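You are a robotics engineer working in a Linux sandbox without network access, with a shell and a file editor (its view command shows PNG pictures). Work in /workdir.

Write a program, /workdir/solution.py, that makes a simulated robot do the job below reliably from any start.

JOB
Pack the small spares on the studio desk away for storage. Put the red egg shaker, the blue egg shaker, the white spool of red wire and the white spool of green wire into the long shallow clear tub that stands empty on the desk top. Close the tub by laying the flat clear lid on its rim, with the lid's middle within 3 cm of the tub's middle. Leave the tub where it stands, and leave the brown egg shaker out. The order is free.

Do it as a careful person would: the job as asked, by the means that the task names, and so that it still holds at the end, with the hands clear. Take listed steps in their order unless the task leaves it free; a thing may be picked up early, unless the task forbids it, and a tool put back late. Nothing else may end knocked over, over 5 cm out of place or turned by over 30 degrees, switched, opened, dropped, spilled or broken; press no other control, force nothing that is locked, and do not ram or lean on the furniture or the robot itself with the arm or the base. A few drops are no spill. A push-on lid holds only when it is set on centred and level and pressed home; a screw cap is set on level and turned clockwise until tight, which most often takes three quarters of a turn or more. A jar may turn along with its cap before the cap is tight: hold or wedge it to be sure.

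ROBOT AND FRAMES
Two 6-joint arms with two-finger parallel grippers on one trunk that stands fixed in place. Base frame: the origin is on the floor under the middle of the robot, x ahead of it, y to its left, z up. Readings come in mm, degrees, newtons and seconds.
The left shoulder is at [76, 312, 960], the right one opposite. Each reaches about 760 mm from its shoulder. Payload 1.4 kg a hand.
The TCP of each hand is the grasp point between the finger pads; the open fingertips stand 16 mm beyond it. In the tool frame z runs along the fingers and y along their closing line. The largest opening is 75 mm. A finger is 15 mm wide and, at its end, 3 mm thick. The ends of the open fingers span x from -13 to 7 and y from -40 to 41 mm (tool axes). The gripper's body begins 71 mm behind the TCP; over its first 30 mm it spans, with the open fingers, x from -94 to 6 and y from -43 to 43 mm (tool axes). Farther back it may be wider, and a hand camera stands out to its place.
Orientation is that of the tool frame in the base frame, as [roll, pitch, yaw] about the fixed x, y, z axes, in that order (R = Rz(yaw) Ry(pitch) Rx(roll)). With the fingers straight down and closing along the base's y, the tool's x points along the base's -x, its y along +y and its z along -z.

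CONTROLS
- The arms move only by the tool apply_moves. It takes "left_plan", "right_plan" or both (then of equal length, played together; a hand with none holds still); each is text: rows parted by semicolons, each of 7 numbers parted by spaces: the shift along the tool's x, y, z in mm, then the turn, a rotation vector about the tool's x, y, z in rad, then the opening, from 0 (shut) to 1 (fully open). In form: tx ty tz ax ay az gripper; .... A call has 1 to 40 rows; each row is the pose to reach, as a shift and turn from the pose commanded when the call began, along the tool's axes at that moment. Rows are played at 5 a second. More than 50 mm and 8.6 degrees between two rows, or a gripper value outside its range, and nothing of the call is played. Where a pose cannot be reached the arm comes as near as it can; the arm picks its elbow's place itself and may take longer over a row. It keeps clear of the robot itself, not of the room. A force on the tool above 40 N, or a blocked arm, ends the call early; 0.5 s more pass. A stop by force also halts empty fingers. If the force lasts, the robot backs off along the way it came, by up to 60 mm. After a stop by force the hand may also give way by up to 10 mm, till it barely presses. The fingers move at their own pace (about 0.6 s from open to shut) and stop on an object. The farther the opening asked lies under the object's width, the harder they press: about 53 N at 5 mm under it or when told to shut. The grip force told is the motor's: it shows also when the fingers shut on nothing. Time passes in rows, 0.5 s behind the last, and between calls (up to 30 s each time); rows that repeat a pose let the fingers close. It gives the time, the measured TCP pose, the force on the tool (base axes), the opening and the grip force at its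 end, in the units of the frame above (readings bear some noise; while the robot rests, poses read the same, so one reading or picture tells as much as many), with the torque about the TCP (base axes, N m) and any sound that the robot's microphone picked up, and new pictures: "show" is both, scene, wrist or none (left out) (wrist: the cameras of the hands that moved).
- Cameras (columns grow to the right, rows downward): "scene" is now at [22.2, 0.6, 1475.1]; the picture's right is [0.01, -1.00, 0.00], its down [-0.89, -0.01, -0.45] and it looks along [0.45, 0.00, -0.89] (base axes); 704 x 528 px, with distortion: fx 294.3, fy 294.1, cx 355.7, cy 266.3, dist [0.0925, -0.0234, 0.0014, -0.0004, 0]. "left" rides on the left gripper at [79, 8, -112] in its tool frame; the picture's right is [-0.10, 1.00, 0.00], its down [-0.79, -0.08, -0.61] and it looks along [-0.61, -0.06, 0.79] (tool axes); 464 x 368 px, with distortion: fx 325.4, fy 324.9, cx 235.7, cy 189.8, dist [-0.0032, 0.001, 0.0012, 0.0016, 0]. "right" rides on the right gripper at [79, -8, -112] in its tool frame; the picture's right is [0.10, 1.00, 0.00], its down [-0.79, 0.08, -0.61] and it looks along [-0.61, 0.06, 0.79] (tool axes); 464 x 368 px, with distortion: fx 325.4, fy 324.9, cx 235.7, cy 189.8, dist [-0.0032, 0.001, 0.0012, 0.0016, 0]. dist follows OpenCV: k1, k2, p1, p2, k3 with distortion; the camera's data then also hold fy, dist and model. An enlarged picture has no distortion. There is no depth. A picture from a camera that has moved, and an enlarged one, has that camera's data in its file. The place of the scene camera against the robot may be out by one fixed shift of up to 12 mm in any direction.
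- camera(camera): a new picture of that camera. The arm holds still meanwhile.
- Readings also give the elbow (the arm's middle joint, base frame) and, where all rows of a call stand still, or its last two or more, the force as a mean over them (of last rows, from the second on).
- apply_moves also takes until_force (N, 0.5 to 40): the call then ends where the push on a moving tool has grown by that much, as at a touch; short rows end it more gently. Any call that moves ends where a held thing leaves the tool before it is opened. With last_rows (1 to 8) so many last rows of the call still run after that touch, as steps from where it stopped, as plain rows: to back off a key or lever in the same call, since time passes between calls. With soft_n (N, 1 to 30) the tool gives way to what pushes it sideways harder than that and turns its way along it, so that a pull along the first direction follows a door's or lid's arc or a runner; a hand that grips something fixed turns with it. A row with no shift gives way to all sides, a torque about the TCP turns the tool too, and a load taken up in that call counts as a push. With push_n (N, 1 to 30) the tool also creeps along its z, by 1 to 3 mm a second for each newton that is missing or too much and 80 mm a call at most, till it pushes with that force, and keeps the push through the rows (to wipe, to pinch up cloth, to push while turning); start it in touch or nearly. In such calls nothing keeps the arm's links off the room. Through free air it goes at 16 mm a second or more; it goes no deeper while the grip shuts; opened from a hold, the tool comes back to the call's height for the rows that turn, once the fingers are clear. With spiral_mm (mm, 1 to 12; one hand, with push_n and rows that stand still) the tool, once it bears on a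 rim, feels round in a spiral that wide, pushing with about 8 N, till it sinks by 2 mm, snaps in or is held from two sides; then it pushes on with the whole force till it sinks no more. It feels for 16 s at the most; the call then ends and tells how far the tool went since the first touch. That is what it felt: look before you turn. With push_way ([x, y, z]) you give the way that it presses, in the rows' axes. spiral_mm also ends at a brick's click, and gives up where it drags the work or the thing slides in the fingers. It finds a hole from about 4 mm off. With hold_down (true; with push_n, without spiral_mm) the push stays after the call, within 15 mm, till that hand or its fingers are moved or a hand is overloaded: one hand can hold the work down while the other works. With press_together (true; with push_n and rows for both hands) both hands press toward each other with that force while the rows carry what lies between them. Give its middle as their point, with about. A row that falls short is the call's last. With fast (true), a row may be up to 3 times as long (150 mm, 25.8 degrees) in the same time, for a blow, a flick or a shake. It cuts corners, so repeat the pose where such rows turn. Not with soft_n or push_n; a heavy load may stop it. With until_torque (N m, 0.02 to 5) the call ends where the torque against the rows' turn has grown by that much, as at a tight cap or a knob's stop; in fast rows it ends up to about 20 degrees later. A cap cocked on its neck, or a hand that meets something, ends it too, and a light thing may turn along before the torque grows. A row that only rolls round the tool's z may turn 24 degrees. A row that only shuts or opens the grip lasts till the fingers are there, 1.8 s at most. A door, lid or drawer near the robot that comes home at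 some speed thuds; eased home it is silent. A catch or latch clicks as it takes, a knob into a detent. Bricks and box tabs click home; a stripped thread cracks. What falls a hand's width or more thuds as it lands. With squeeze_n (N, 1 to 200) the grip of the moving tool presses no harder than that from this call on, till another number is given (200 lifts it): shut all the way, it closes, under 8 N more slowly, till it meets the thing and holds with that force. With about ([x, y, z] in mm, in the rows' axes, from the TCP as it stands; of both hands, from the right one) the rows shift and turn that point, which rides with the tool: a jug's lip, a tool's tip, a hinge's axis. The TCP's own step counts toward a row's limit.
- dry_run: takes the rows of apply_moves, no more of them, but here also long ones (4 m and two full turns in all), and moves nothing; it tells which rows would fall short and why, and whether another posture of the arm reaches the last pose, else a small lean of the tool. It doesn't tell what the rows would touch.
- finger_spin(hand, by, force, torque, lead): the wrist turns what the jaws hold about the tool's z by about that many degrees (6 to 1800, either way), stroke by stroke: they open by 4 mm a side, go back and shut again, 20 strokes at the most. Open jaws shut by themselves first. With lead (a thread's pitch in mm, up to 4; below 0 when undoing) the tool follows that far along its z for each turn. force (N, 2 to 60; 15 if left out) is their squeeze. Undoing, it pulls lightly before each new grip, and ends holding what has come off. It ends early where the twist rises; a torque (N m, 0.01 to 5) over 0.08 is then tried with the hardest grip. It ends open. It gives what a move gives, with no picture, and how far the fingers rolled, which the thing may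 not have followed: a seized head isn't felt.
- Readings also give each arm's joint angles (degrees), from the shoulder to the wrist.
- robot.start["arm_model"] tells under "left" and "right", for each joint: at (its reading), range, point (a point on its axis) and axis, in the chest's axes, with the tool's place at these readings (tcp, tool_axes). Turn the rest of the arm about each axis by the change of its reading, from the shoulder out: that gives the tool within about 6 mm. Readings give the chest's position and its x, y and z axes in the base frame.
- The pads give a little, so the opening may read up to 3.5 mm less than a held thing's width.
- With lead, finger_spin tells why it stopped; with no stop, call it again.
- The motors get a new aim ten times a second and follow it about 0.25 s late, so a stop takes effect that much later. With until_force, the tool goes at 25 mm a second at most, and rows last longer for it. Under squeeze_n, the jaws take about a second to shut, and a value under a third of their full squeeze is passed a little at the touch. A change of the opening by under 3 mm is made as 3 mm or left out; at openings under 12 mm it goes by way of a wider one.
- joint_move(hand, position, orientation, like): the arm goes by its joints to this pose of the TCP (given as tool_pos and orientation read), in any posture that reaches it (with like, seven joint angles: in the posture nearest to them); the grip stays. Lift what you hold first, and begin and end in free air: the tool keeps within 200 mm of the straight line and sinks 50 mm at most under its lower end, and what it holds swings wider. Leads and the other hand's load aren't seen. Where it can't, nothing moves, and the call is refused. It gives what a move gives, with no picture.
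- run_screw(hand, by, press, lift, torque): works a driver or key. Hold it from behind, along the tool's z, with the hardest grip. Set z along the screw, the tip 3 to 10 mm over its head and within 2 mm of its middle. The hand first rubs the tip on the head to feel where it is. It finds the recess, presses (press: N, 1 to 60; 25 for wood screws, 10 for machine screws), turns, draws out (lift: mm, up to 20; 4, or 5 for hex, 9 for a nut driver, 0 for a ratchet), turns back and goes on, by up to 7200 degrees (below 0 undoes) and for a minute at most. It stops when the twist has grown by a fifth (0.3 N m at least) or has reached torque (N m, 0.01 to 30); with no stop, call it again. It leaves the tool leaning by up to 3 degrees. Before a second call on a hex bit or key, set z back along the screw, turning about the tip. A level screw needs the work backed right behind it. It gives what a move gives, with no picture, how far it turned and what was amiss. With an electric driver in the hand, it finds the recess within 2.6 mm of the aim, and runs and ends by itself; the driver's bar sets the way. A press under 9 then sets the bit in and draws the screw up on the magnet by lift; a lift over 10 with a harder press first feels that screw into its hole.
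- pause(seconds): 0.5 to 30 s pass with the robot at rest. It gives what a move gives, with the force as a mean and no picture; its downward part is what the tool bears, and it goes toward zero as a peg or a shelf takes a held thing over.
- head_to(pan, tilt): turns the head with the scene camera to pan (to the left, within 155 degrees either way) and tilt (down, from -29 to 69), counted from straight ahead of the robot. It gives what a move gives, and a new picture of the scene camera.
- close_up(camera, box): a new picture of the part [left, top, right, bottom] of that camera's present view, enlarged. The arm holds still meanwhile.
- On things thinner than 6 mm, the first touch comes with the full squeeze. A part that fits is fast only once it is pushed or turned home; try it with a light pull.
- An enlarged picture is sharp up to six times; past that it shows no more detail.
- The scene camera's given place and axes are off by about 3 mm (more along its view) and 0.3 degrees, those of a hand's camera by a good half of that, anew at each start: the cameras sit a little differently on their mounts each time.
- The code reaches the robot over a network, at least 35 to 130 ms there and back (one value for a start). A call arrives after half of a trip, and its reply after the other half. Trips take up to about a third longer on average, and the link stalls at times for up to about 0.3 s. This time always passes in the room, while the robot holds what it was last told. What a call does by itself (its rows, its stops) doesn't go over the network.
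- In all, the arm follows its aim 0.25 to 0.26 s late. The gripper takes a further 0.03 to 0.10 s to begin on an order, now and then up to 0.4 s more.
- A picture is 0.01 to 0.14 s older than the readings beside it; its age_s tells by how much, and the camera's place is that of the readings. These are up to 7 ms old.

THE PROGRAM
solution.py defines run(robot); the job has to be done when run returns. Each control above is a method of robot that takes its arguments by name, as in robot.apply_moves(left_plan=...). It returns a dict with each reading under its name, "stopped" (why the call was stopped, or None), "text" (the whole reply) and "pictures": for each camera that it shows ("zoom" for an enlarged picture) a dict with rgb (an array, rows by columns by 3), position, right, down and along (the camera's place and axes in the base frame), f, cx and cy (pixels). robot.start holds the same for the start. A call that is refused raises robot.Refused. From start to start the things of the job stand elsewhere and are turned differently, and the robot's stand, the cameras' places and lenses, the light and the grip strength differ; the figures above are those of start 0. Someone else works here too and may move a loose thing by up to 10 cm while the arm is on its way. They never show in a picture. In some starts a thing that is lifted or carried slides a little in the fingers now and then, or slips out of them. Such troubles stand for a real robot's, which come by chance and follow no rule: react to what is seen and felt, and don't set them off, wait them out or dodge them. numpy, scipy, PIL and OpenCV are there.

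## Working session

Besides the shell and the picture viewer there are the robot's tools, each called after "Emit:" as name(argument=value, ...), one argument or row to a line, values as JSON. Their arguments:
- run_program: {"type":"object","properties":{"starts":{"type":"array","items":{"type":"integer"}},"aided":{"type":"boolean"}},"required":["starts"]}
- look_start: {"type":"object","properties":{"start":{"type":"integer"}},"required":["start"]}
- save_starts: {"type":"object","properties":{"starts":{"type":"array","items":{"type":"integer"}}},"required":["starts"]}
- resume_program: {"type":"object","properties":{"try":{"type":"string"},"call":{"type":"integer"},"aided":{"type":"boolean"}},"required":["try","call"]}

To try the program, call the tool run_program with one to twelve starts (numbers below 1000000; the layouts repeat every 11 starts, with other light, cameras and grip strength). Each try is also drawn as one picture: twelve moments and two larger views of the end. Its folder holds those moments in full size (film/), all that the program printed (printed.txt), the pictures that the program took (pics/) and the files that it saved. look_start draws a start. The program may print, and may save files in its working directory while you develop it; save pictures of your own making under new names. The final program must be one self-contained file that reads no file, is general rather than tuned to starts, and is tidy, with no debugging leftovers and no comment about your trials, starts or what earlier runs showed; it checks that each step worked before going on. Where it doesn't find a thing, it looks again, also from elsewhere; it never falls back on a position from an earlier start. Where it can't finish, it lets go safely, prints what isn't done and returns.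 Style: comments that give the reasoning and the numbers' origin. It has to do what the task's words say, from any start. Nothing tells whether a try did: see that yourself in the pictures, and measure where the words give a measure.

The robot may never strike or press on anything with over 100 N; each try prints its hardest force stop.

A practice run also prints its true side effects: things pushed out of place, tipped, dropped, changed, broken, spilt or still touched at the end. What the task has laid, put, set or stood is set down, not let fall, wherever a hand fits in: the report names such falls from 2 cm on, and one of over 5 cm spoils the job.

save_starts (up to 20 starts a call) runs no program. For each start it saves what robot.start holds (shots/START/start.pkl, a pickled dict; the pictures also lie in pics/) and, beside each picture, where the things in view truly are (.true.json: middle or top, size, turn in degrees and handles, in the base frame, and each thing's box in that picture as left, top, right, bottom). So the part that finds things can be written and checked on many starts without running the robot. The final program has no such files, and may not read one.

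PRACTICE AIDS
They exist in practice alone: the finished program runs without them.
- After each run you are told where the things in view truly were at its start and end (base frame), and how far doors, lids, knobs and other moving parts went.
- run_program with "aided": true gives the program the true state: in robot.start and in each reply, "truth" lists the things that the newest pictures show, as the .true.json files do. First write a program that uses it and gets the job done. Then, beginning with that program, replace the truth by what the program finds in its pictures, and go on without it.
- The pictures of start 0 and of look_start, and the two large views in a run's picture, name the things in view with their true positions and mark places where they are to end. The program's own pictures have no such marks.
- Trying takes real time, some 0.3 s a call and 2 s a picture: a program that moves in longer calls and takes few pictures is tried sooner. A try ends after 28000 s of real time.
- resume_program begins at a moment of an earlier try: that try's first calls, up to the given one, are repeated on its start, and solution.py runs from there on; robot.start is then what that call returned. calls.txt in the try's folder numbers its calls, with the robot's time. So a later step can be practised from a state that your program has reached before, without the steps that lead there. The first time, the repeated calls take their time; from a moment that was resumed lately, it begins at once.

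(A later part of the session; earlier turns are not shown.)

```bash
cd /workdir/dev; ls -la; cat build.sh; wc -l p*.py; cat p1_*.py
```

```text
total 45432
drwxr-xr-x 4 agent agent     4096 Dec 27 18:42 .
drwxr-xr-x 8 agent agent     4096 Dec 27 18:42 ..
drwxr-xr-x 2 agent agent     4096 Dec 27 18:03 __pycache__
-rw-r--r-- 1 agent agent     1786 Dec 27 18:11 an.py
-rw-r--r-- 1 agent agent      173 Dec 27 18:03 build.sh
-rw-r--r-- 1 agent agent     1314 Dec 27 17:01 camfit.py
-rw-r--r-- 1 agent agent     1670 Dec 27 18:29 exp1.py
-rw-r--r-- 1 agent agent    57222 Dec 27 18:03 full.py
-rw-r--r-- 1 agent agent     1146 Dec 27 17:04 handview.py
-rw-r--r-- 1 agent agent     1599 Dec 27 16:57 kin.py
-rw-r--r-- 1 agent agent      631 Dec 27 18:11 lib.py
-rw-r--r-- 1 agent agent      986 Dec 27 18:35 mkset.py
-rw-r--r-- 1 agent agent      537 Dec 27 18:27 mont.py
drwxr-xr-x 2 agent agent     4096 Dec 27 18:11 old
-rw-r--r-- 1 agent agent     4726 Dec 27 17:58 p1_core.py
-rw-r--r-- 1 agent agent    10983 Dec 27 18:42 p2_arm.py
-rw-r--r-- 1 agent agent     8928 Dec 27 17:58 p3_plan.py
-rw-r--r-- 1 agent agent    10229 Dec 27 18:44 p4_see.py
-rw-r--r-- 1 agent agent     6459 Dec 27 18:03 p5_eyes.py
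-rw-r--r-- 1 agent agent     6898 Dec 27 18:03 p6_spares.py
-rw-r--r-- 1 agent agent    11094 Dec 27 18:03 p7_lid.py
-rw-r--r-- 1 agent agent     1716 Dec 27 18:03 rec.py
-rw-r--r-- 1 agent agent      745 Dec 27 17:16 show.py
-rw-r--r-- 1 agent agent 46186870 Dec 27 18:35 sights.pkl
-rw-r--r-- 1 agent agent      994 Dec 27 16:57 srch.py
-rw-r--r-- 1 agent agent     2567 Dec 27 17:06 srch2.py
-rw-r--r-- 1 agent agent     1232 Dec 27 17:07 srch3.py
-rw-r--r-- 1 agent agent     1102 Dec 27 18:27 t10.py
-rw-r--r-- 1 agent agent     1839 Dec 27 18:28 t11.py
-rw-r--r-- 1 agent agent      828 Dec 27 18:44 t12.py
-rw-r--r-- 1 agent agent     1693 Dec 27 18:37 t13.py
-rw-r--r-- 1 agent agent     1937 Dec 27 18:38 t14.py
-rw-r--r-- 1 agent agent     1194 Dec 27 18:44 t15.py
-rw-r--r-- 1 agent agent     1481 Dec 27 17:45 t2.py
-rw-r--r-- 1 agent agent     1746 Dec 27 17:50 t3.py
-rw-r--r-- 1 agent agent     2613 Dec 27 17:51 t4.py
-rw-r--r-- 1 agent agent     3102 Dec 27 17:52 t5.py
-rw-r--r-- 1 agent agent     1568 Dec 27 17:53 t6.py
-rw-r--r-- 1 agent agent     1849 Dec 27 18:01 t7.py
-rw-r--r-- 1 agent agent     1291 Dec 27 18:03 t8.py
-rw-r--r-- 1 agent agent      874 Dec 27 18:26 t9.py
-rw-r--r-- 1 agent agent      512 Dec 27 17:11 t_kin.py
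-rw-r--r-- 1 agent agent     1074 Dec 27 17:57 t_plan.py
-rw-r--r-- 1 agent agent     2339 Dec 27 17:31 t_see.py
-rw-r--r-- 1 agent agent    34866 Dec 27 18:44 vis.py
-rw-r--r-- 1 agent agent     3317 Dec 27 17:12 x1.py
-rw-r--r-- 1 agent agent     2209 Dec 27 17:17 x2.py
-rw-r--r-- 1 agent agent      895 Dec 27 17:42 x3.py
-rw-r--r-- 1 agent agent      760 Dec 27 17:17 xutil.py
cd /workdir/dev; cat p[1-9]_*.py > full.py; if [ "$1" = clean ]; then cp full.py ../solution.py; else cat full.py rec.py > ../solution.py; fi; python3 -m py_compile full.py
  124 p1_core.py
  201 p2_arm.py
  180 p3_plan.py
  196 p4_see.py
  128 p5_eyes.py
  160 p6_spares.py
  240 p7_lid.py
 1229 total
"""Packs two egg shakers and two wire spools into the clear tub and lays the lid on its rim.

The scene camera finds things by their known outlines; each hand's own camera guides the last
centimetres. Lengths are in mm and angles in degrees, in the base frame unless said otherwise.
"""
from collections import namedtuple

import cv2
import numpy as np
from scipy.optimize import least_squares
from scipy.spatial.transform import Rotation

# Measured sizes of the furniture and the things. Where they stand is always taken from pictures.
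DESK = 820.0
TUB_HALF = np.array([174.0, 89.5])      # to the outer edge of the rim
TUB_FLOOR = 3.0                         # thickness
RIM = DESK + 75
LID_HALF = np.array([177.5, 92.5])
LID_THICK = 6.0
LID_ON_BOX = DESK + 50 + LID_THICK / 2  # height of its middle on the fuse box, which is 50 high
LID_ON_TUB = RIM + LID_THICK / 2
SPARES = ("red egg", "blue egg", "red spool", "green spool")
WIDTH = {"egg": 44.0, "spool": 56.0}
HEIGHT = {"egg": 56.0, "spool": 30.0}
MIDDLE = {"egg": 26.0, "spool": 15.0}   # over what it stands on; an egg's blunt end is down

UP = np.array([0.0, 0.0, 1.0])
LEVEL = np.eye(3)
CORNERS = np.array([[1, 1], [1, -1], [-1, -1], [-1, 1]])


class Setback(Exception):
    """A step did not work out; it may be tried again after a fresh look."""


# ---------------------------------------------------------------- geometry

def turn(axis, degrees):
    """Rotation matrices about the x (0), y (1) or z (2) axis; degrees may be an array."""
    a = np.radians(np.asarray(degrees, float))
    m = np.zeros(a.shape + (3, 3))
    i, j = (axis + 1) % 3, (axis + 2) % 3
    m[..., axis, axis] = 1
    m[..., i, i] = m[..., j, j] = np.cos(a)
    m[..., j, i], m[..., i, j] = np.sin(a), -np.sin(a)
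    return m


def rotvec(matrix):
    return Rotation.from_matrix(matrix).as_rotvec()


def from_rotvec(vector):
    return Rotation.from_rotvec(vector).as_matrix()


def length(v):
    return np.linalg.norm(v, axis=-1)


def unit(v):
    return v / length(v)[..., None]


def yaw_of(axes):
    return np.degrees(np.arctan2(axes[1, 0], axes[0, 0]))


def tilt_of(axis):
    return np.degrees(np.arccos(min(abs(axis[2]), 1.0)))


def at_height(point, z):
    return np.r_[point[:2], z]


def grid(*ranges):
    return [g.ravel() for g in np.meshgrid(*ranges, indexing="ij")]


def leaning(heading, lean):
    """Tool axes with the fingers down, their tips swung by lean toward heading, closing level."""
    return turn(2, heading) @ turn(1, 180 - np.asarray(lean, float))


class Camera:
    """One picture, with the model that maps between its pixels and the base frame."""

    def __init__(self, picture, shift=0.0):
        # The slight blur takes out the grain.
        self.rgb = cv2.GaussianBlur(np.array(picture["rgb"], np.float32), (0, 0), 0.9)
        self.position = np.array(picture["position"], float) + shift
        self.axes = np.array([picture["right"], picture["down"], picture["along"]], float).T
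        self.focal = np.array([picture["f"], picture.get("fy", picture["f"])], float)
        self.centre = np.array([picture["cx"], picture["cy"]], float)
        self.dist = np.array(picture.get("dist", np.zeros(5)), float)

    def project(self, points):
        local = (np.asarray(points, float) - self.position) @ self.axes
        x, y = np.moveaxis(local[..., :2] / np.maximum(local[..., 2:], 1.0), -1, 0)
        k1, k2, p1, p2, k3 = self.dist
        r2 = x * x + y * y
        held = np.minimum(r2, 4.0)  # far outside the picture the polynomial would fold back
        radial = 1 + held * (k1 + held * (k2 + held * k3))
        u = x * radial + 2 * p1 * x * y + p2 * (held + 2 * np.minimum(x * x, 4.0))
        v = y * radial + 2 * p2 * x * y + p1 * (held + 2 * np.minimum(y * y, 4.0))
        return np.stack([u, v], -1) * self.focal + self.centre

    def rays(self, pixels):
        flat = (np.asarray(pixels, float).reshape(-1, 1, 2) - self.centre) / self.focal
        flat = cv2.undistortPoints(flat, np.eye(3), self.dist).reshape(-1, 2)
        return unit(np.c_[flat, np.ones(len(flat))] @ self.axes.T)

    def slide(self, point, z):
        """The point at height z on the same line of sight."""
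        ray = point - self.position
        return self.position + ray * (z - self.position[2]) / ray[2]

    def sample(self, image, points):
        """Values of image (of the picture's size) where points appear; NaN outside of it."""
        pixels = np.clip(self.project(points), -1e4, 1e4).astype(np.float32)
        values = cv2.remap(image, pixels.reshape(-1, pixels.shape[-2], 2), None, cv2.INTER_LINEAR,
                           borderValue=(np.nan,) * 4)
        return values.reshape(pixels.shape[:-1] + image.shape[2:])
```

```bash
cd /workdir/dev; cat p2_arm.py
```

```text
# ---------------------------------------------------------------- the arms

# Link lengths and joint ranges follow robot.start["arm_model"]. The joints are: base turn, shoulder,
# elbow, wrist pitch, wrist yaw, roll. The elbow is kept 3 mm short of full stretch, where it could flip.
UPPER_ARM, FOREARM, WRIST_LINK, SHOULDER_OUT = 264.0, 252.2, 73.8, 20.0
ELBOW_BEND = 13.8  # the elbow's reading when the arm is stretched
TCP_TO_WRIST = np.array([-44.0, 0.0, -166.5])
JOINT_LOW = np.array([-140.0, -87.5, 26.0, -87.5, -87.5, -117.5])
JOINT_HIGH = np.array([140.0, 117.5, 174.5, 87.5, 87.5, 117.5])
FRICTION = np.array([0.25, 0.85, 0.5, 0.4, 0.3, 0.25])  # measured: by so much each joint trails its command
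FULL_OPENING = 75.0
# Over the rim: a held egg hangs 30 below the TCP, which may be 20 lower than read; 30 are left.
CRUISE = RIM + 80


def hand_shape(opening, side):
    """The hand as balls (x, y, z, radius) in the tool frame."""
    balls = []
    for back in np.linspace(0, 1, 11):  # wedge-shaped fingers, 80 long
        for x in np.linspace(7, -13 - 81 * back, 3 + int(4 * back)):
            for y in (opening / 2, opening / 2 + 3 + 25 * back):
                balls += [(x, y, 16 - 80 * back, 0), (x, -y, 16 - 80 * back, 0)]
    balls += [(x, y, -80, 9) for x in np.linspace(-88, 0, 6) for y in np.linspace(-35, 35, 5)]  # body
    balls += [(-44, 0, z, 30) for z in np.linspace(-110, -240, 6)]  # wrist
    balls += [(x, side * 6, -118, 6) for x in np.linspace(-10, 75, 10)]  # the camera's stalk
    balls.append((86, side * 8, -120, 16))  # camera
    return np.array(balls, float)


def placed(balls, position, axes):
    """Balls given in the tool frame, carried to one or many poses of the tool: (centres, radii)."""
    return balls[:, :3] @ np.swapaxes(axes, -1, -2) + np.asarray(position)[..., None, :], balls[:, 3]


def eased(count):
    """Shares of the way, row by row, that start and end gently; the largest step is 1.5 / count."""
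    s = np.arange(1, count + 1) / count
    return s * s * (3 - 2 * s)


def straight(start, goal):
    """A path, which is a function of 0..1, from one pose (position, axes) to another."""
    swing = rotvec(goal[1] @ start[1].T)
    return lambda s: (start[0] + s * (goal[0] - start[0]), from_rotvec(s * swing) @ start[1])


class Arm:
    """Moves one arm to poses in the base frame.

    Rows count from the commanded pose, which the robot does not tell, so it is kept in aim; that
    holds as long as every command is within reach. The soft joints are commanded beyond their
    goals: by their friction, the way they move, and by a trim for the load.
    """

    def __init__(self, robot, name):
        self.robot, self.name = robot, name
        self.side = 1 if name == "left" else -1
        points = np.array(robot.start["arm_model"][name]["point"]) + robot.start["chest position"]
        self.base = at_height(points[0], points[1, 2])
        self.read(robot.start)
        self.aim = self.position, self.axes, min(self.opening, FULL_OPENING)
        self.friction, self.trim, self.way = FRICTION, np.zeros(6), np.zeros(6)

    def read(self, reply):
        self.position = np.array(reply[self.name + "_tool_pos"], float)
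        self.axes = Rotation.from_euler("xyz", reply[self.name + "_orientation"], degrees=True).as_matrix()
        self.opening = reply[self.name + "_opening"]

    def look(self):
        return Camera(self.robot.camera(camera=self.name)["pictures"][self.name])

    def solve(self, position, axes):
        """Joint angles for tool poses, and by how many mm the arm is too short for them."""
        wrist = position + axes @ TCP_TO_WRIST - self.base
        heading = np.degrees(np.arctan2(wrist[..., 1], wrist[..., 0]))
        m = turn(2, -heading) @ axes
        pitch = np.arctan2(m[..., 0, 2], m[..., 2, 2]) % (2 * np.pi)
        out = length(wrist[..., :2]) - SHOULDER_OUT - WRIST_LINK * np.sin(pitch)
        high = wrist[..., 2] - WRIST_LINK * np.cos(pitch)
        span = np.hypot(out, high)
        cosine = (span**2 - UPPER_ARM**2 - FOREARM**2) / (2 * UPPER_ARM * FOREARM)
        bend = np.maximum(np.arccos(np.clip(cosine, -1, 1)), np.radians(JOINT_LOW[2] - ELBOW_BEND))
        across, along = FOREARM * np.sin(bend), UPPER_ARM + FOREARM * np.cos(bend)
        shoulder = np.degrees(np.arctan2(out, high) - np.arctan2(across, along))
        elbow = np.degrees(bend) + ELBOW_BEND
        q = np.stack([heading, shoulder, elbow, np.degrees(pitch) - shoulder - elbow,
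                      -np.degrees(np.arcsin(np.clip(m[..., 1, 2], -1, 1))),
                      np.degrees(np.arctan2(m[..., 1, 0], m[..., 1, 1]))], -1)
        return q, span - np.hypot(across, along)

    def joints(self, position, axes):
        return self.solve(position, axes)[0]

    def spare(self, position, axes):
        """How many degrees the joints keep from the nearest limit at these poses; negative out of reach."""
        q, short = self.solve(position, axes)
        return np.minimum(q - JOINT_LOW, JOINT_HIGH - q).min(-1) - short

    def pose(self, q):
        """The tool's position and axes at these joint angles."""
        pitches = np.radians([q[1], q[1] + q[2] - ELBOW_BEND, q[1:4].sum()])
        links = np.array([UPPER_ARM, FOREARM, WRIST_LINK])
        wrist = turn(2, q[0]) @ [SHOULDER_OUT + links @ np.sin(pitches), 0, links @ np.cos(pitches)]
        axes = turn(2, q[0]) @ turn(1, q[1:4].sum()) @ turn(0, q[4]) @ turn(2, q[5])
        return self.base + wrist - axes @ TCP_TO_WRIST, axes

    def heading_to(self, points):
        out = points - self.base
        return np.degrees(np.arctan2(out[..., 1], out[..., 0]))

    def within_reach(self, position, axes):
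        """The axes, swung outward no more than it takes to reach the position with 2 degrees to spare."""
        swing = np.arange(60.0)
        swung = from_rotvec(np.radians(swing)[:, None] * unit(np.cross(position - self.base, UP))) @ axes
        return swung[np.argmax(np.minimum(self.spare(position, swung), 2) - 0.2 * swing)]

    def by_joints(self, start, goal):
        """A path on which the joints turn evenly, except that the TCP does not sag on the way."""
        a, b = self.joints(*start), self.joints(*goal)

        def path(s):
            position, axes = self.pose(a + s * (b - a))
            return at_height(position, max(position[2], start[0][2] + s * (goal[0][2] - start[0][2]))), axes
        return path

    def follow(self, path, step, opening=None, **options):
        """Runs along a path by about step mm a row at the most, and takes the opening on the way."""
        opening = self.aim[2] if opening is None else opening
        positions, axes = map(np.array, zip(*map(path, np.linspace(0, 1, 21))))
        q = self.joints(positions, axes)
        # A degree counts as 5 mm: near full stretch the elbow swings fast for little way, and overshoots.
        distance = 20 * max(length(np.diff(positions, axis=0)).max(), 5 * np.abs(np.diff(q, axis=0)).max())
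        rows, last = [], q[0]
        for s in eased(int(1.5 * distance / step) + 2):
            now = self.joints(*path(s))
            self.way, last = np.clip(self.way + (now - last) / 0.1, -1, 1), now  # turns over within 0.2 degrees
            command = np.clip(now + self.trim + self.friction * self.way, JOINT_LOW, JOINT_HIGH)
            rows.append((*self.pose(command), self.aim[2] + s * (opening - self.aim[2])))
        self.play(rows, **options)

    def move(self, position, axes, step, far=False, **options):
        """Moves straight to the pose, or if it is far, by the joints."""
        route = self.by_joints if far else straight
        self.follow(route((self.position, self.axes), (position, self.within_reach(position, axes))), step, **options)

    def reach(self, position, axes, step, tolerance, **options):
        """A move that ends in free air, and is topped up till the readings agree with the goal."""
        axes = self.within_reach(position, axes)
        self.move(position, axes, step, **options)
        for _ in range(2):
            if length(self.position - position) < tolerance:
                break
            # One miss cannot tell friction from load, so each gets half the blame.
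            miss = self.joints(position, axes) - self.joints(self.position, self.axes)
            friction = np.clip(self.friction + miss * self.way / 2, 0.6 * FRICTION, 1.5 * FRICTION)
            self.trim = np.clip(self.trim + miss - (friction - self.friction) * self.way, -4, 4)
            self.friction = friction
            self.move(position, axes, 10)

    def shift(self, by, step):
        self.move(self.position + by, self.axes, step)

    def rise(self):
        """Straight up to cruising height. The first 40 mm keep the lean, as the hand may be between things."""
        for z in (min(self.position[2] + 40, CRUISE), CRUISE):
            if self.position[2] < z - 8:
                self.reach(at_height(self.position, z), self.axes, 20, tolerance=12)

    def park(self):
        """Swings the arm out to its own side, high over the desk and out of the scene camera's way."""
        self.trim = np.zeros(6)
        position, axes = self.pose(np.array([self.side * 70.0, -12, 105, 62, 0, 0]))
        self.move(position, axes, 40, far=True, opening=FULL_OPENING)
        # This is a command in the base frame, so aim is exact again.
        self.read(self.robot.joint_move(hand=self.name, position=position.tolist(), like=[-70, -12, 0, 105, 62, 90, 0],
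                                        orientation=Rotation.from_matrix(axes).as_euler("xyz", degrees=True).tolist()))
        self.aim = position, axes, FULL_OPENING

    def grip(self, opening, rows=3, **options):
        self.play([(*self.aim[:2], opening)] * rows, **options)

    def play(self, aims, **options):
        """Plays (position, axes, opening) after one another; a stop is a Setback."""
        rows = []
        for last, aim in zip([self.aim, *aims], aims):
            # Steps are split to stay under a row's limits, 50 mm and 0.15 rad.
            count = int(max(length(aim[0] - last[0]) / 48, length(rotvec(aim[1] @ last[1].T)) / 0.145)) + 1
            rows += [(*straight(last, aim)((i + 1) / count), aim[2]) for i in range(count)]
        for first in range(0, len(rows), 40):
            part, (origin, frame, _) = rows[first:first + 40], self.aim
            numbers = [(*((position - origin) @ frame), *rotvec(frame.T @ axes), opening / FULL_OPENING)
                       for position, axes, opening in part]
            plan = "; ".join(" ".join(f"{v:.4f}" for v in row) for row in numbers)
            reply = self.robot.apply_moves(**{self.name + "_plan": plan}, **options)
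            self.read(reply)
            self.aim = part[-1]
            if reply["stopped"]:
                self.aim = self.position, self.axes, self.aim[2]  # a stop puts the command where the tool is
                raise Setback(f"the {self.name} arm was {reply['stopped']}")
```

```bash
cd /workdir/dev; cat p3_plan.py
```

```text
# ---------------------------------------------------------------- what stands on the desk

class Block:
    """A block with rounded corners that rises from the desk to top; distances are negative inside."""

    def __init__(self, centre, yaw, half, top, rounding=0.0):
        self.centre, self.yaw, self.half = np.array(centre[:2], float), yaw, np.array(half, float)
        self.axes, self.top, self.rounding = turn(2, yaw), top, rounding

    def local(self, points):
        return (points[..., :2] - self.centre) @ self.axes[:2, :2]

    def world(self, local, z):
        xy = np.asarray(local, float) @ self.axes[:2, :2].T + self.centre
        return np.concatenate([xy, np.full(xy.shape[:-1] + (1,), float(z))], -1)

    def outside(self, points):
        over = np.abs(self.local(points)) - self.half + self.rounding
        return length(np.maximum(over, 0)) + np.minimum(over.max(-1), 0) - self.rounding

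    def beside(self, points):
        return self.outside(points)

    def distance(self, points):
        beside, above = self.beside(points), points[..., 2] - self.top
        return np.hypot(np.maximum(beside, 0), np.maximum(above, 0)) + np.minimum(np.maximum(beside, above), 0)


class Tub(Block):
    """Its x runs along it to the robot's left, its y toward the robot. Only the walls are in the way."""

    def __init__(self, centre, yaw):
        super().__init__(centre, yaw % 180, TUB_HALF, RIM, rounding=18)

    def beside(self, points):
        out = self.outside(points)
        # The walls' inner face lies 8 mm inside the rim's edge at the top, 16 mm at the floor.
        return np.maximum(out, -out - np.interp(points[..., 2], [DESK, RIM], [16, 8]))


class Thing(Block):
    """An egg or a spool, by its name in SPARES; axis is the one about which it is round."""

    def __init__(self, name, middle, axis=UP):
        self.name, self.middle, self.axis = name, middle, axis
        self.colour, self.kind = name.split()
        self.width = WIDTH[self.kind]
        super().__init__(middle, 0, [self.width / 2] * 2, DESK + HEIGHT[self.kind] + TUB_FLOOR, self.width / 2)


def clearance(balls, position, axes, obstacles):
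    """The least gap between the hand and the obstacles or the desk, which only the fingertips may near."""
    centres, radii = placed(balls, position, axes)
    room = (centres[..., 2] - radii - DESK)[..., balls[:, 2] < -30].min(-1)
    for obstacle in obstacles:
        room = np.minimum(room, (obstacle.distance(centres) - radii).min(-1))
    return room


# ---------------------------------------------------------------- planning the spares

# Straight down, an arm reaches only about 510 mm from its base, so the hand mostly has to lean.
# Its camera then hangs low behind the fingers and needs room, too.
LEANS = np.arange(5.0, 51.0, 5.0)
PADS = np.array([-5.0, 0.0, 0.0])  # the middle of the finger pads, in the tool frame
STAND_OFFS = (75.0, 35.0, 0.0)     # where the hand looks on its way in
LOOSE = 13.0                       # an opening this much over a thing's width is clear of it
Pick = namedtuple("Pick", "score axes lean opening room")
Place = namedtuple("Place", "score middle axes lean swing room")
Plan = namedtuple("Plan", "score thing arm pick place")


def grasp_position(kind, middle, axes):
    """The TCP for a grip. A spool is taken 8 mm over its middle, so the fingertips clear the desk."""
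    return middle + (8 if kind == "spool" else 0) * UP - axes @ PADS


def way_out(axes):
    """Mostly back along the fingers, which keeps the thing in the hand camera's view; a little upward."""
    return unit(UP - 2 * axes[..., 2])


def roominess(room):
    """Scores a gap: each millimetre counts the more, the fewer there are. Errors are about 7 mm."""
    return -30 * np.exp(-np.maximum(room, -30) / 7)


def ease(spare, swing):
    """Scores a posture: away from the joints' limits, and with the wrist fairly straight."""
    return 0.3 * np.minimum(spare, 12) - 0.01 * np.abs(swing)


def plan_picks(arm, thing, obstacles):
    """For each lean at which the arm reaches the thing, the best Pick."""
    picks = []
    for lean in LEANS:
        swing = np.arange(-100, 101, 10.0)
        axes = leaning(arm.heading_to(thing.middle) + swing, lean)
        positions = grasp_position(thing.kind, thing.middle, axes)
        spare = np.minimum(arm.spare(positions, axes), arm.spare(positions + 30 * UP, axes))
        options = []
        for opening in (min(thing.width + 22, FULL_OPENING), thing.width + LOOSE):
            hand = hand_shape(opening, arm.side)
            room = np.min([clearance(hand, positions + off * way_out(axes), axes, obstacles) for off in STAND_OFFS], axis=0)
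            score = roominess(room) + ease(spare, swing) - 0.03 * lean + 0.3 * (opening - thing.width)
            score += 0.01 * arm.side * thing.centre[1]  # the arm on the thing's side need not cross the tub
            options += [Pick(score[i], axes[i], lean, opening, room[i]) for i in np.flatnonzero(spare > 3)]
        picks += best(options)
    return picks


def plan_places(arm, thing, tub, obstacles):
    """Places on a grid over the tub's floor, at every lean and swing that the arm reaches."""
    along, across, swing, lean = grid(np.arange(-120, 121, 15.0), (-36, -18, 0, 18, 36), np.arange(-60, 61, 15.0), LEANS)
    middles = tub.world(np.c_[along, across], DESK + TUB_FLOOR + MIDDLE[thing.kind])
    axes = leaning(arm.heading_to(middles) + swing, lean)
    positions = grasp_position(thing.kind, middles, axes)
    spare = arm.spare(positions, axes)
    room = np.min([o.beside(middles) for o in [tub, *obstacles]], axis=0) - thing.width / 2
    ok = np.flatnonzero((spare > 3) & (room > 3))
    hand = hand_shape(thing.width + LOOSE, arm.side)
    room[ok] = np.minimum(room[ok], clearance(hand, positions[ok], axes[ok], [tub, *obstacles]))
    score = roominess(room) + ease(spare, swing)
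    return [Place(score[i], middles[i], axes[i], lean[i], swing[i], room[i]) for i in ok if room[i] > 0]


def best(options, count=1):
    return sorted(options, key=lambda option: -option.score)[:count]


def plan_moves(arm, thing, picks, tub, obstacles):
    """Plans that join the picks to places, the best three for each spot in the tub.

    Set down at the lean it was taken with, a thing stays upright; up to 20 degrees off it still
    settles gently, a spool more surely than an egg.
    """
    cost, spots = 0.3 if thing.kind == "egg" else 0.1, {}
    for place in plan_places(arm, thing, tub, obstacles) if picks else ():
        spots.setdefault((*place.middle, round(place.swing / 45)), []).extend(
            Plan(pick.score + place.score - cost * abs(pick.lean - place.lean), thing, arm, pick, place)
            for pick in picks if abs(pick.lean - place.lean) <= 20)
    return [plan for plans in spots.values() for plan in best(plans)]


def gaps_between(earlier, later):
    """For each pair of plans, the gap that the earlier thing leaves to the later thing and its hand."""
    first, second = earlier[0].thing, later[0].thing
    spots = np.array([plan.place.middle for plan in earlier])
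    gaps = []
    for _, _, arm, _, place in later:
        centres, radii = placed(hand_shape(second.width + LOOSE, arm.side),
                                grasp_position(second.kind, place.middle, place.axes), place.axes)
        # Moving the hand one way is the same as moving the earlier thing the other way, to its spot.
        hand = (first.distance(centres - (spots - first.middle)[:, None] * [1, 1, 0]) - radii).min(-1)
        gaps.append(np.minimum(hand, length(spots - place.middle) - (first.width + second.width) / 2))
    return np.transpose(gaps)


def plan_packing(arms, loose, tub, obstacles):
    """A Plan for each loose thing that can be reached, in order, with the places chosen together.

    Near things go first, as they stand where the hand has to be for far ones.
    """
    loose = sorted(loose, key=lambda thing: min(length(thing.centre - arm.base[:2]) for arm in arms))
    choices, sets, totals = [], np.zeros((1, 0), int), np.zeros(1)
    for i, thing in reversed(list(enumerate(loose))):
        plans = [plan for arm in arms for plan in
                 plan_moves(arm, thing, plan_picks(arm, thing, [tub, *obstacles, *loose[i + 1:]]), tub, obstacles)]
        if not plans:
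            continue
        # Each of this thing's plans is joined to each set of plans for the later ones; the best sets stay.
        plans = best(plans, 200)
        joined = totals + np.array([plan.score for plan in plans])[:, None]
        for later, chosen in zip(choices, sets.T):
            joined += roominess(gaps_between(plans, later))[:, chosen]
        own, others = np.unravel_index(np.argsort(-joined, axis=None)[:4000], joined.shape)
        choices, sets, totals = [plans, *choices], np.c_[own, sets[others]], joined[own, others]
    return [plans[i] for plans, i in zip(choices, sets[0])]
```

```bash
cd /workdir/dev; cat p4_see.py
```

```text
# ---------------------------------------------------------------- finding things in pictures

Fit = namedtuple("Fit", "share centre axes")  # share: how much of the outline was seen, 0 to 1


def haze(camera):
    """Clear plastic lays a blue-grey veil over what is behind it: more blue, also against the red."""
    return np.dstack([camera.rgb[..., 2], camera.rgb[..., 2] - 0.6 * camera.rgb[..., 0]])


def whiteness(camera):
    return camera.rgb.min(-1, keepdims=True)


def straight_edge(a, b, count, inward):
    return [(*point, *inward, 0) for point in np.linspace(a, b, count)]


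def round_edge(radius, count, inward):
    return [(radius * np.cos(a), radius * np.sin(a), 0, -inward * np.cos(a), -inward * np.sin(a), 0)
            for a in np.arange(count) * 2 * np.pi / count]


class Outline:
    """Edge points of a known shape, each with the direction in which all channels of a feature rise.

    contrast is the rise, in grey levels, at which an edge counts in full.
    """

    def __init__(self, edges, feature, contrast):
        edges = np.array(edges, float)
        self.points, self.inward = edges[:, :3], edges[:, 3:]
        self.feature, self.contrast = feature, contrast

    def sweep(self, camera, centre, axes, span, yaws=(0,), cell=2.0, keep_off=()):
        """The best Fit among all shifts within span, and the given turns, in the shape's own plane."""
        image, gap = self.feature(camera), 1.5 * cell
        half = np.ceil(np.broadcast_to(span, 2) / cell).astype(int)
        pad = int(length(self.points[:, :2]).max() / cell) + 3
        flat = centre + np.dstack(np.meshgrid(*[np.arange(-h - pad, h + pad + 1) * cell for h in half],
                                              indexing="ij")) @ axes[:, :2].T
        planes = {z: np.moveaxis(camera.sample(image, flat + z * axes[:, 2]), -1, 0).copy()
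                  for z in set(self.points[:, 2])}
        centres = flat[pad:-pad, pad:-pad]
        allowed = np.ones(centres.shape[:2], bool)
        for block in keep_off:
            allowed &= block.outside(centres) > 0

        def at(point):
            i, j = np.round(point[:2] / cell).astype(int) + pad
            return planes[point[2]][:, i:i + centres.shape[0], j:j + centres.shape[1]]

        fits = []
        for spin in turn(2, yaws):
            # Capping each point's rise keeps a few bright edges from outvoting a whole faint outline.
            total = allowed * sum(np.fmin(np.fmax((at(p + gap * n) - at(p - gap * n)).min(0), 0), self.contrast)
                                  for p, n in zip(self.points @ spin.T, self.inward @ spin.T))
            peak = np.unravel_index(np.argmax(cv2.GaussianBlur(total, (0, 0), 0.8)), total.shape)
            fits.append(Fit(total[peak] / self.contrast / len(self.points), centres[peak], axes @ spin))
        return max(fits, key=lambda fit: fit.share)

    def refine(self, camera, start, play, windows=(7, 4, 2.5)):
        """Draws a Fit to the nearest edges, which are sought in ever narrower windows.

        play is how far it may be off along and about the shape's own axes; 0 holds that part fixed.
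        """
        image, play, change = self.feature(camera), np.array(play, float), np.zeros(6)

        def posed(change):
            step = change * play
            return start.centre + start.axes @ step[:3], start.axes @ from_rotvec(np.radians(step[3:]))

        for window in windows:
            centre, axes = posed(change)
            points, inward = centre + self.points @ axes.T, self.inward @ axes.T
            along = np.cross(inward, axes[:, 2])
            offsets = np.arange(-window - 1, window + 1.1, 0.25)
            strip = points[:, None] + offsets[:, None] * inward[:, None]
            profile = np.mean([camera.sample(image, strip + s * along[:, None]) for s in (-1.5, 0, 1.5)], axis=0)
            rise = np.nan_to_num((profile[:, 8:] - profile[:, :-8]).min(-1))  # over 2 mm
            seen = rise.max(1) > 0.3 * self.contrast
            if seen.sum() < 8:
                return Fit(0.0, centre, axes)
            # An edge that is seen fixes a plane through the camera, in which its point has to lie.
            edge = points + offsets[4:-4][rise.argmax(1), None] * inward
            normal = unit(np.cross(edge - camera.position, along))[seen]

            def misses(change):
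                centre, axes = posed(change)
                return np.r_[((centre + self.points[seen] @ axes.T - camera.position) * normal).sum(1), 0.5 * change]

            result = least_squares(misses, change, loss="cauchy", f_scale=window / 5)
            change = result.x
        return Fit((np.abs(result.fun[:-6]) < 1.0).sum() / len(seen), *posed(change))


def tub_outline(count):
    """As seen from the robot: the far and the two short sides of the rim, and the foot of the near wall."""
    (a, b), foot = TUB_HALF, DESK - RIM
    return Outline(straight_edge((28 - a, -b, 0), (a - 28, -b, 0), 2 * count, (0, 1))
                   + straight_edge((a, 24 - b, 0), (a, b - 24, 0), count, (-1, 0))
                   + straight_edge((-a, 24 - b, 0), (-a, b - 24, 0), count, (1, 0))
                   + straight_edge((38 - a, b - 14, foot), (a - 38, b - 14, foot), count, (0, -1)), haze, 14)


def lid_outline(count, eye=(0, 0), feature=haze, contrast=14):
    """About the lid's middle, x along it. A side that faces the eye (in those axes) ends at its lower edge."""
    edges = []
    for axis, sign in ((0, 1), (0, -1), (1, 1), (1, -1)):
        out, along = sign * LEVEL[axis], LEVEL[1 - axis] * (LID_HALF[1 - axis] - 6)
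        faces_eye = sign * eye[axis] > LID_HALF[axis]
        # The veil fades over the bevelled last millimetre.
        middle = out * (LID_HALF[axis] - 1.2) + UP * LID_THICK * (-0.5 if faces_eye else 0.5)
        edges += straight_edge(middle - along, middle + along, count * (1 + axis), -out[:2])
    return Outline(edges, feature, contrast)


FLANGE = Outline(round_edge(28.0, 32, 1) + round_edge(7.3, 10, -1), whiteness, 30)  # a spool's top, with its hole


def wire_colour(camera, middle):
    """The colour of the wire under a spool's top flange, on the side that faces the camera."""
    toward = unit((camera.position - middle) * [1, 1, 0])
    points = middle - 3 * UP + 22 * turn(2, np.linspace(-40, 40, 9)) @ toward
    red, green, _ = np.median(np.nan_to_num(camera.sample(camera.rgb, points)), axis=0)
    return "red" if red > 1.12 * green else "green"


def find_spools(camera, centre, span, count, play=(5, 5, 0, 0, 0, 0), axes=LEVEL):
    """Up to count spools with their middles within span of centre: (share, Thing), the clearest first."""
    found = []
    for _ in range(count):
        taken = [Block(thing.centre, 0, (45, 45), 0, 45) for _, thing in found]
        fit = FLANGE.sweep(camera, centre + MIDDLE["spool"] * axes[:, 2], axes, span, cell=1.5, keep_off=taken)
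        fit = FLANGE.refine(camera, fit, play, (4, 3, 2))
        if fit.share < 0.6:
            break
        middle = fit.centre - MIDDLE["spool"] * fit.axes[:, 2]
        found.append((fit.share, Thing(wire_colour(camera, middle) + " spool", middle, fit.axes[:, 2])))
    return found


EGG_AXES = [UP, *turn(2, range(0, 360, 30))[:, :, 0]]  # standing, or lying as after a fall


def egg_tint(camera, colour):
    """How much of the egg's colour a pixel has, in grey levels. Wood is red, too, but with much green."""
    red, green, blue = np.split(camera.rgb, 3, axis=-1)
    return red - 2 * green + np.minimum(blue, green + 12) if colour == "red" else blue - red


def egg_edges(axis):
    """An egg's silhouette; axis points to its tip, in axes whose z runs along the line of sight."""
    along = np.sin(np.linspace(-np.pi / 2, np.pi / 2, 61))
    heights, radii = 29 * along + 2, 21 * np.sqrt(1 - along**2) * (1 - 0.12 * along)  # fitted to pictures
    outward = turn(2, np.arange(40) * 9 + 0.1)[:, :, 0]
    aside = unit(outward - np.outer(outward @ axis, axis))
    profiles = heights[:, None, None] * axis + radii[:, None, None] * aside
    points = profiles[(profiles * outward).sum(-1).argmax(0), np.arange(40)]  # the outermost of each
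    return np.c_[points * [1, 1, 0], -outward]


def find_egg(camera, colour, middle, span, depth, axes=EGG_AXES):
    """The egg within span of middle across the line of sight, and within depth along it: (share, Thing).

    The first of the axes is the expected one; the others are tried only if it fits badly.
    """
    sight, distance = unit(middle - camera.position), length(middle - camera.position)
    across = unit(np.cross(camera.axes[:, 1], sight))
    frame = np.c_[across, np.cross(sight, across), sight]
    tint, found = egg_tint(camera, colour), []
    for axis in axes:
        outline = Outline(egg_edges(axis @ frame), lambda camera: tint, 8)
        fit = max((outline.sweep(camera, middle + off * sight, frame, span, cell=1.0)
                   for off in np.linspace(-depth, depth, 2 + int(50 * depth / distance))), key=lambda fit: fit.share)
        fit = outline.refine(camera, fit, (5, 5, 0.1 * distance, 0, 0, 0), (2.5, 2))
        found.append((fit.share, Thing(colour + " egg", fit.centre, axis)))
        if found[0][0] > 0.75:
            break
    return max(found, key=lambda pair: pair[0] + 0.15 * (pair is found[0]))


def egg_patches(camera, colour):
    """Where eggs would stand that show as patches of that colour, of a size that may be an egg's."""
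    tint, middles = egg_tint(camera, colour)[..., 0] / (camera.rgb.max(-1) + 10), []
    for level in (0.4, 0.2):  # behind clear plastic the colours are paler
        mask = cv2.morphologyEx((tint > level).astype(np.uint8), cv2.MORPH_OPEN, np.ones((5, 5), np.uint8))
        _, _, stats, pixels = cv2.connectedComponentsWithStats(mask)
        for area, ray in zip(stats[1:, cv2.CC_STAT_AREA], camera.rays(pixels)[1:]):
            middle = camera.slide(camera.position + ray, DESK + MIDDLE["egg"])
            area = area * ((middle - camera.position) @ camera.axes[:, 2] / camera.focal[0])**2
            if ray[2] < -0.2 and 400 < area < 4000 and all(length(middle - other) > 8 for other in middles):
                middles.append(middle)  # a whole egg shows 1500 to 1900 square mm
    return middles
```

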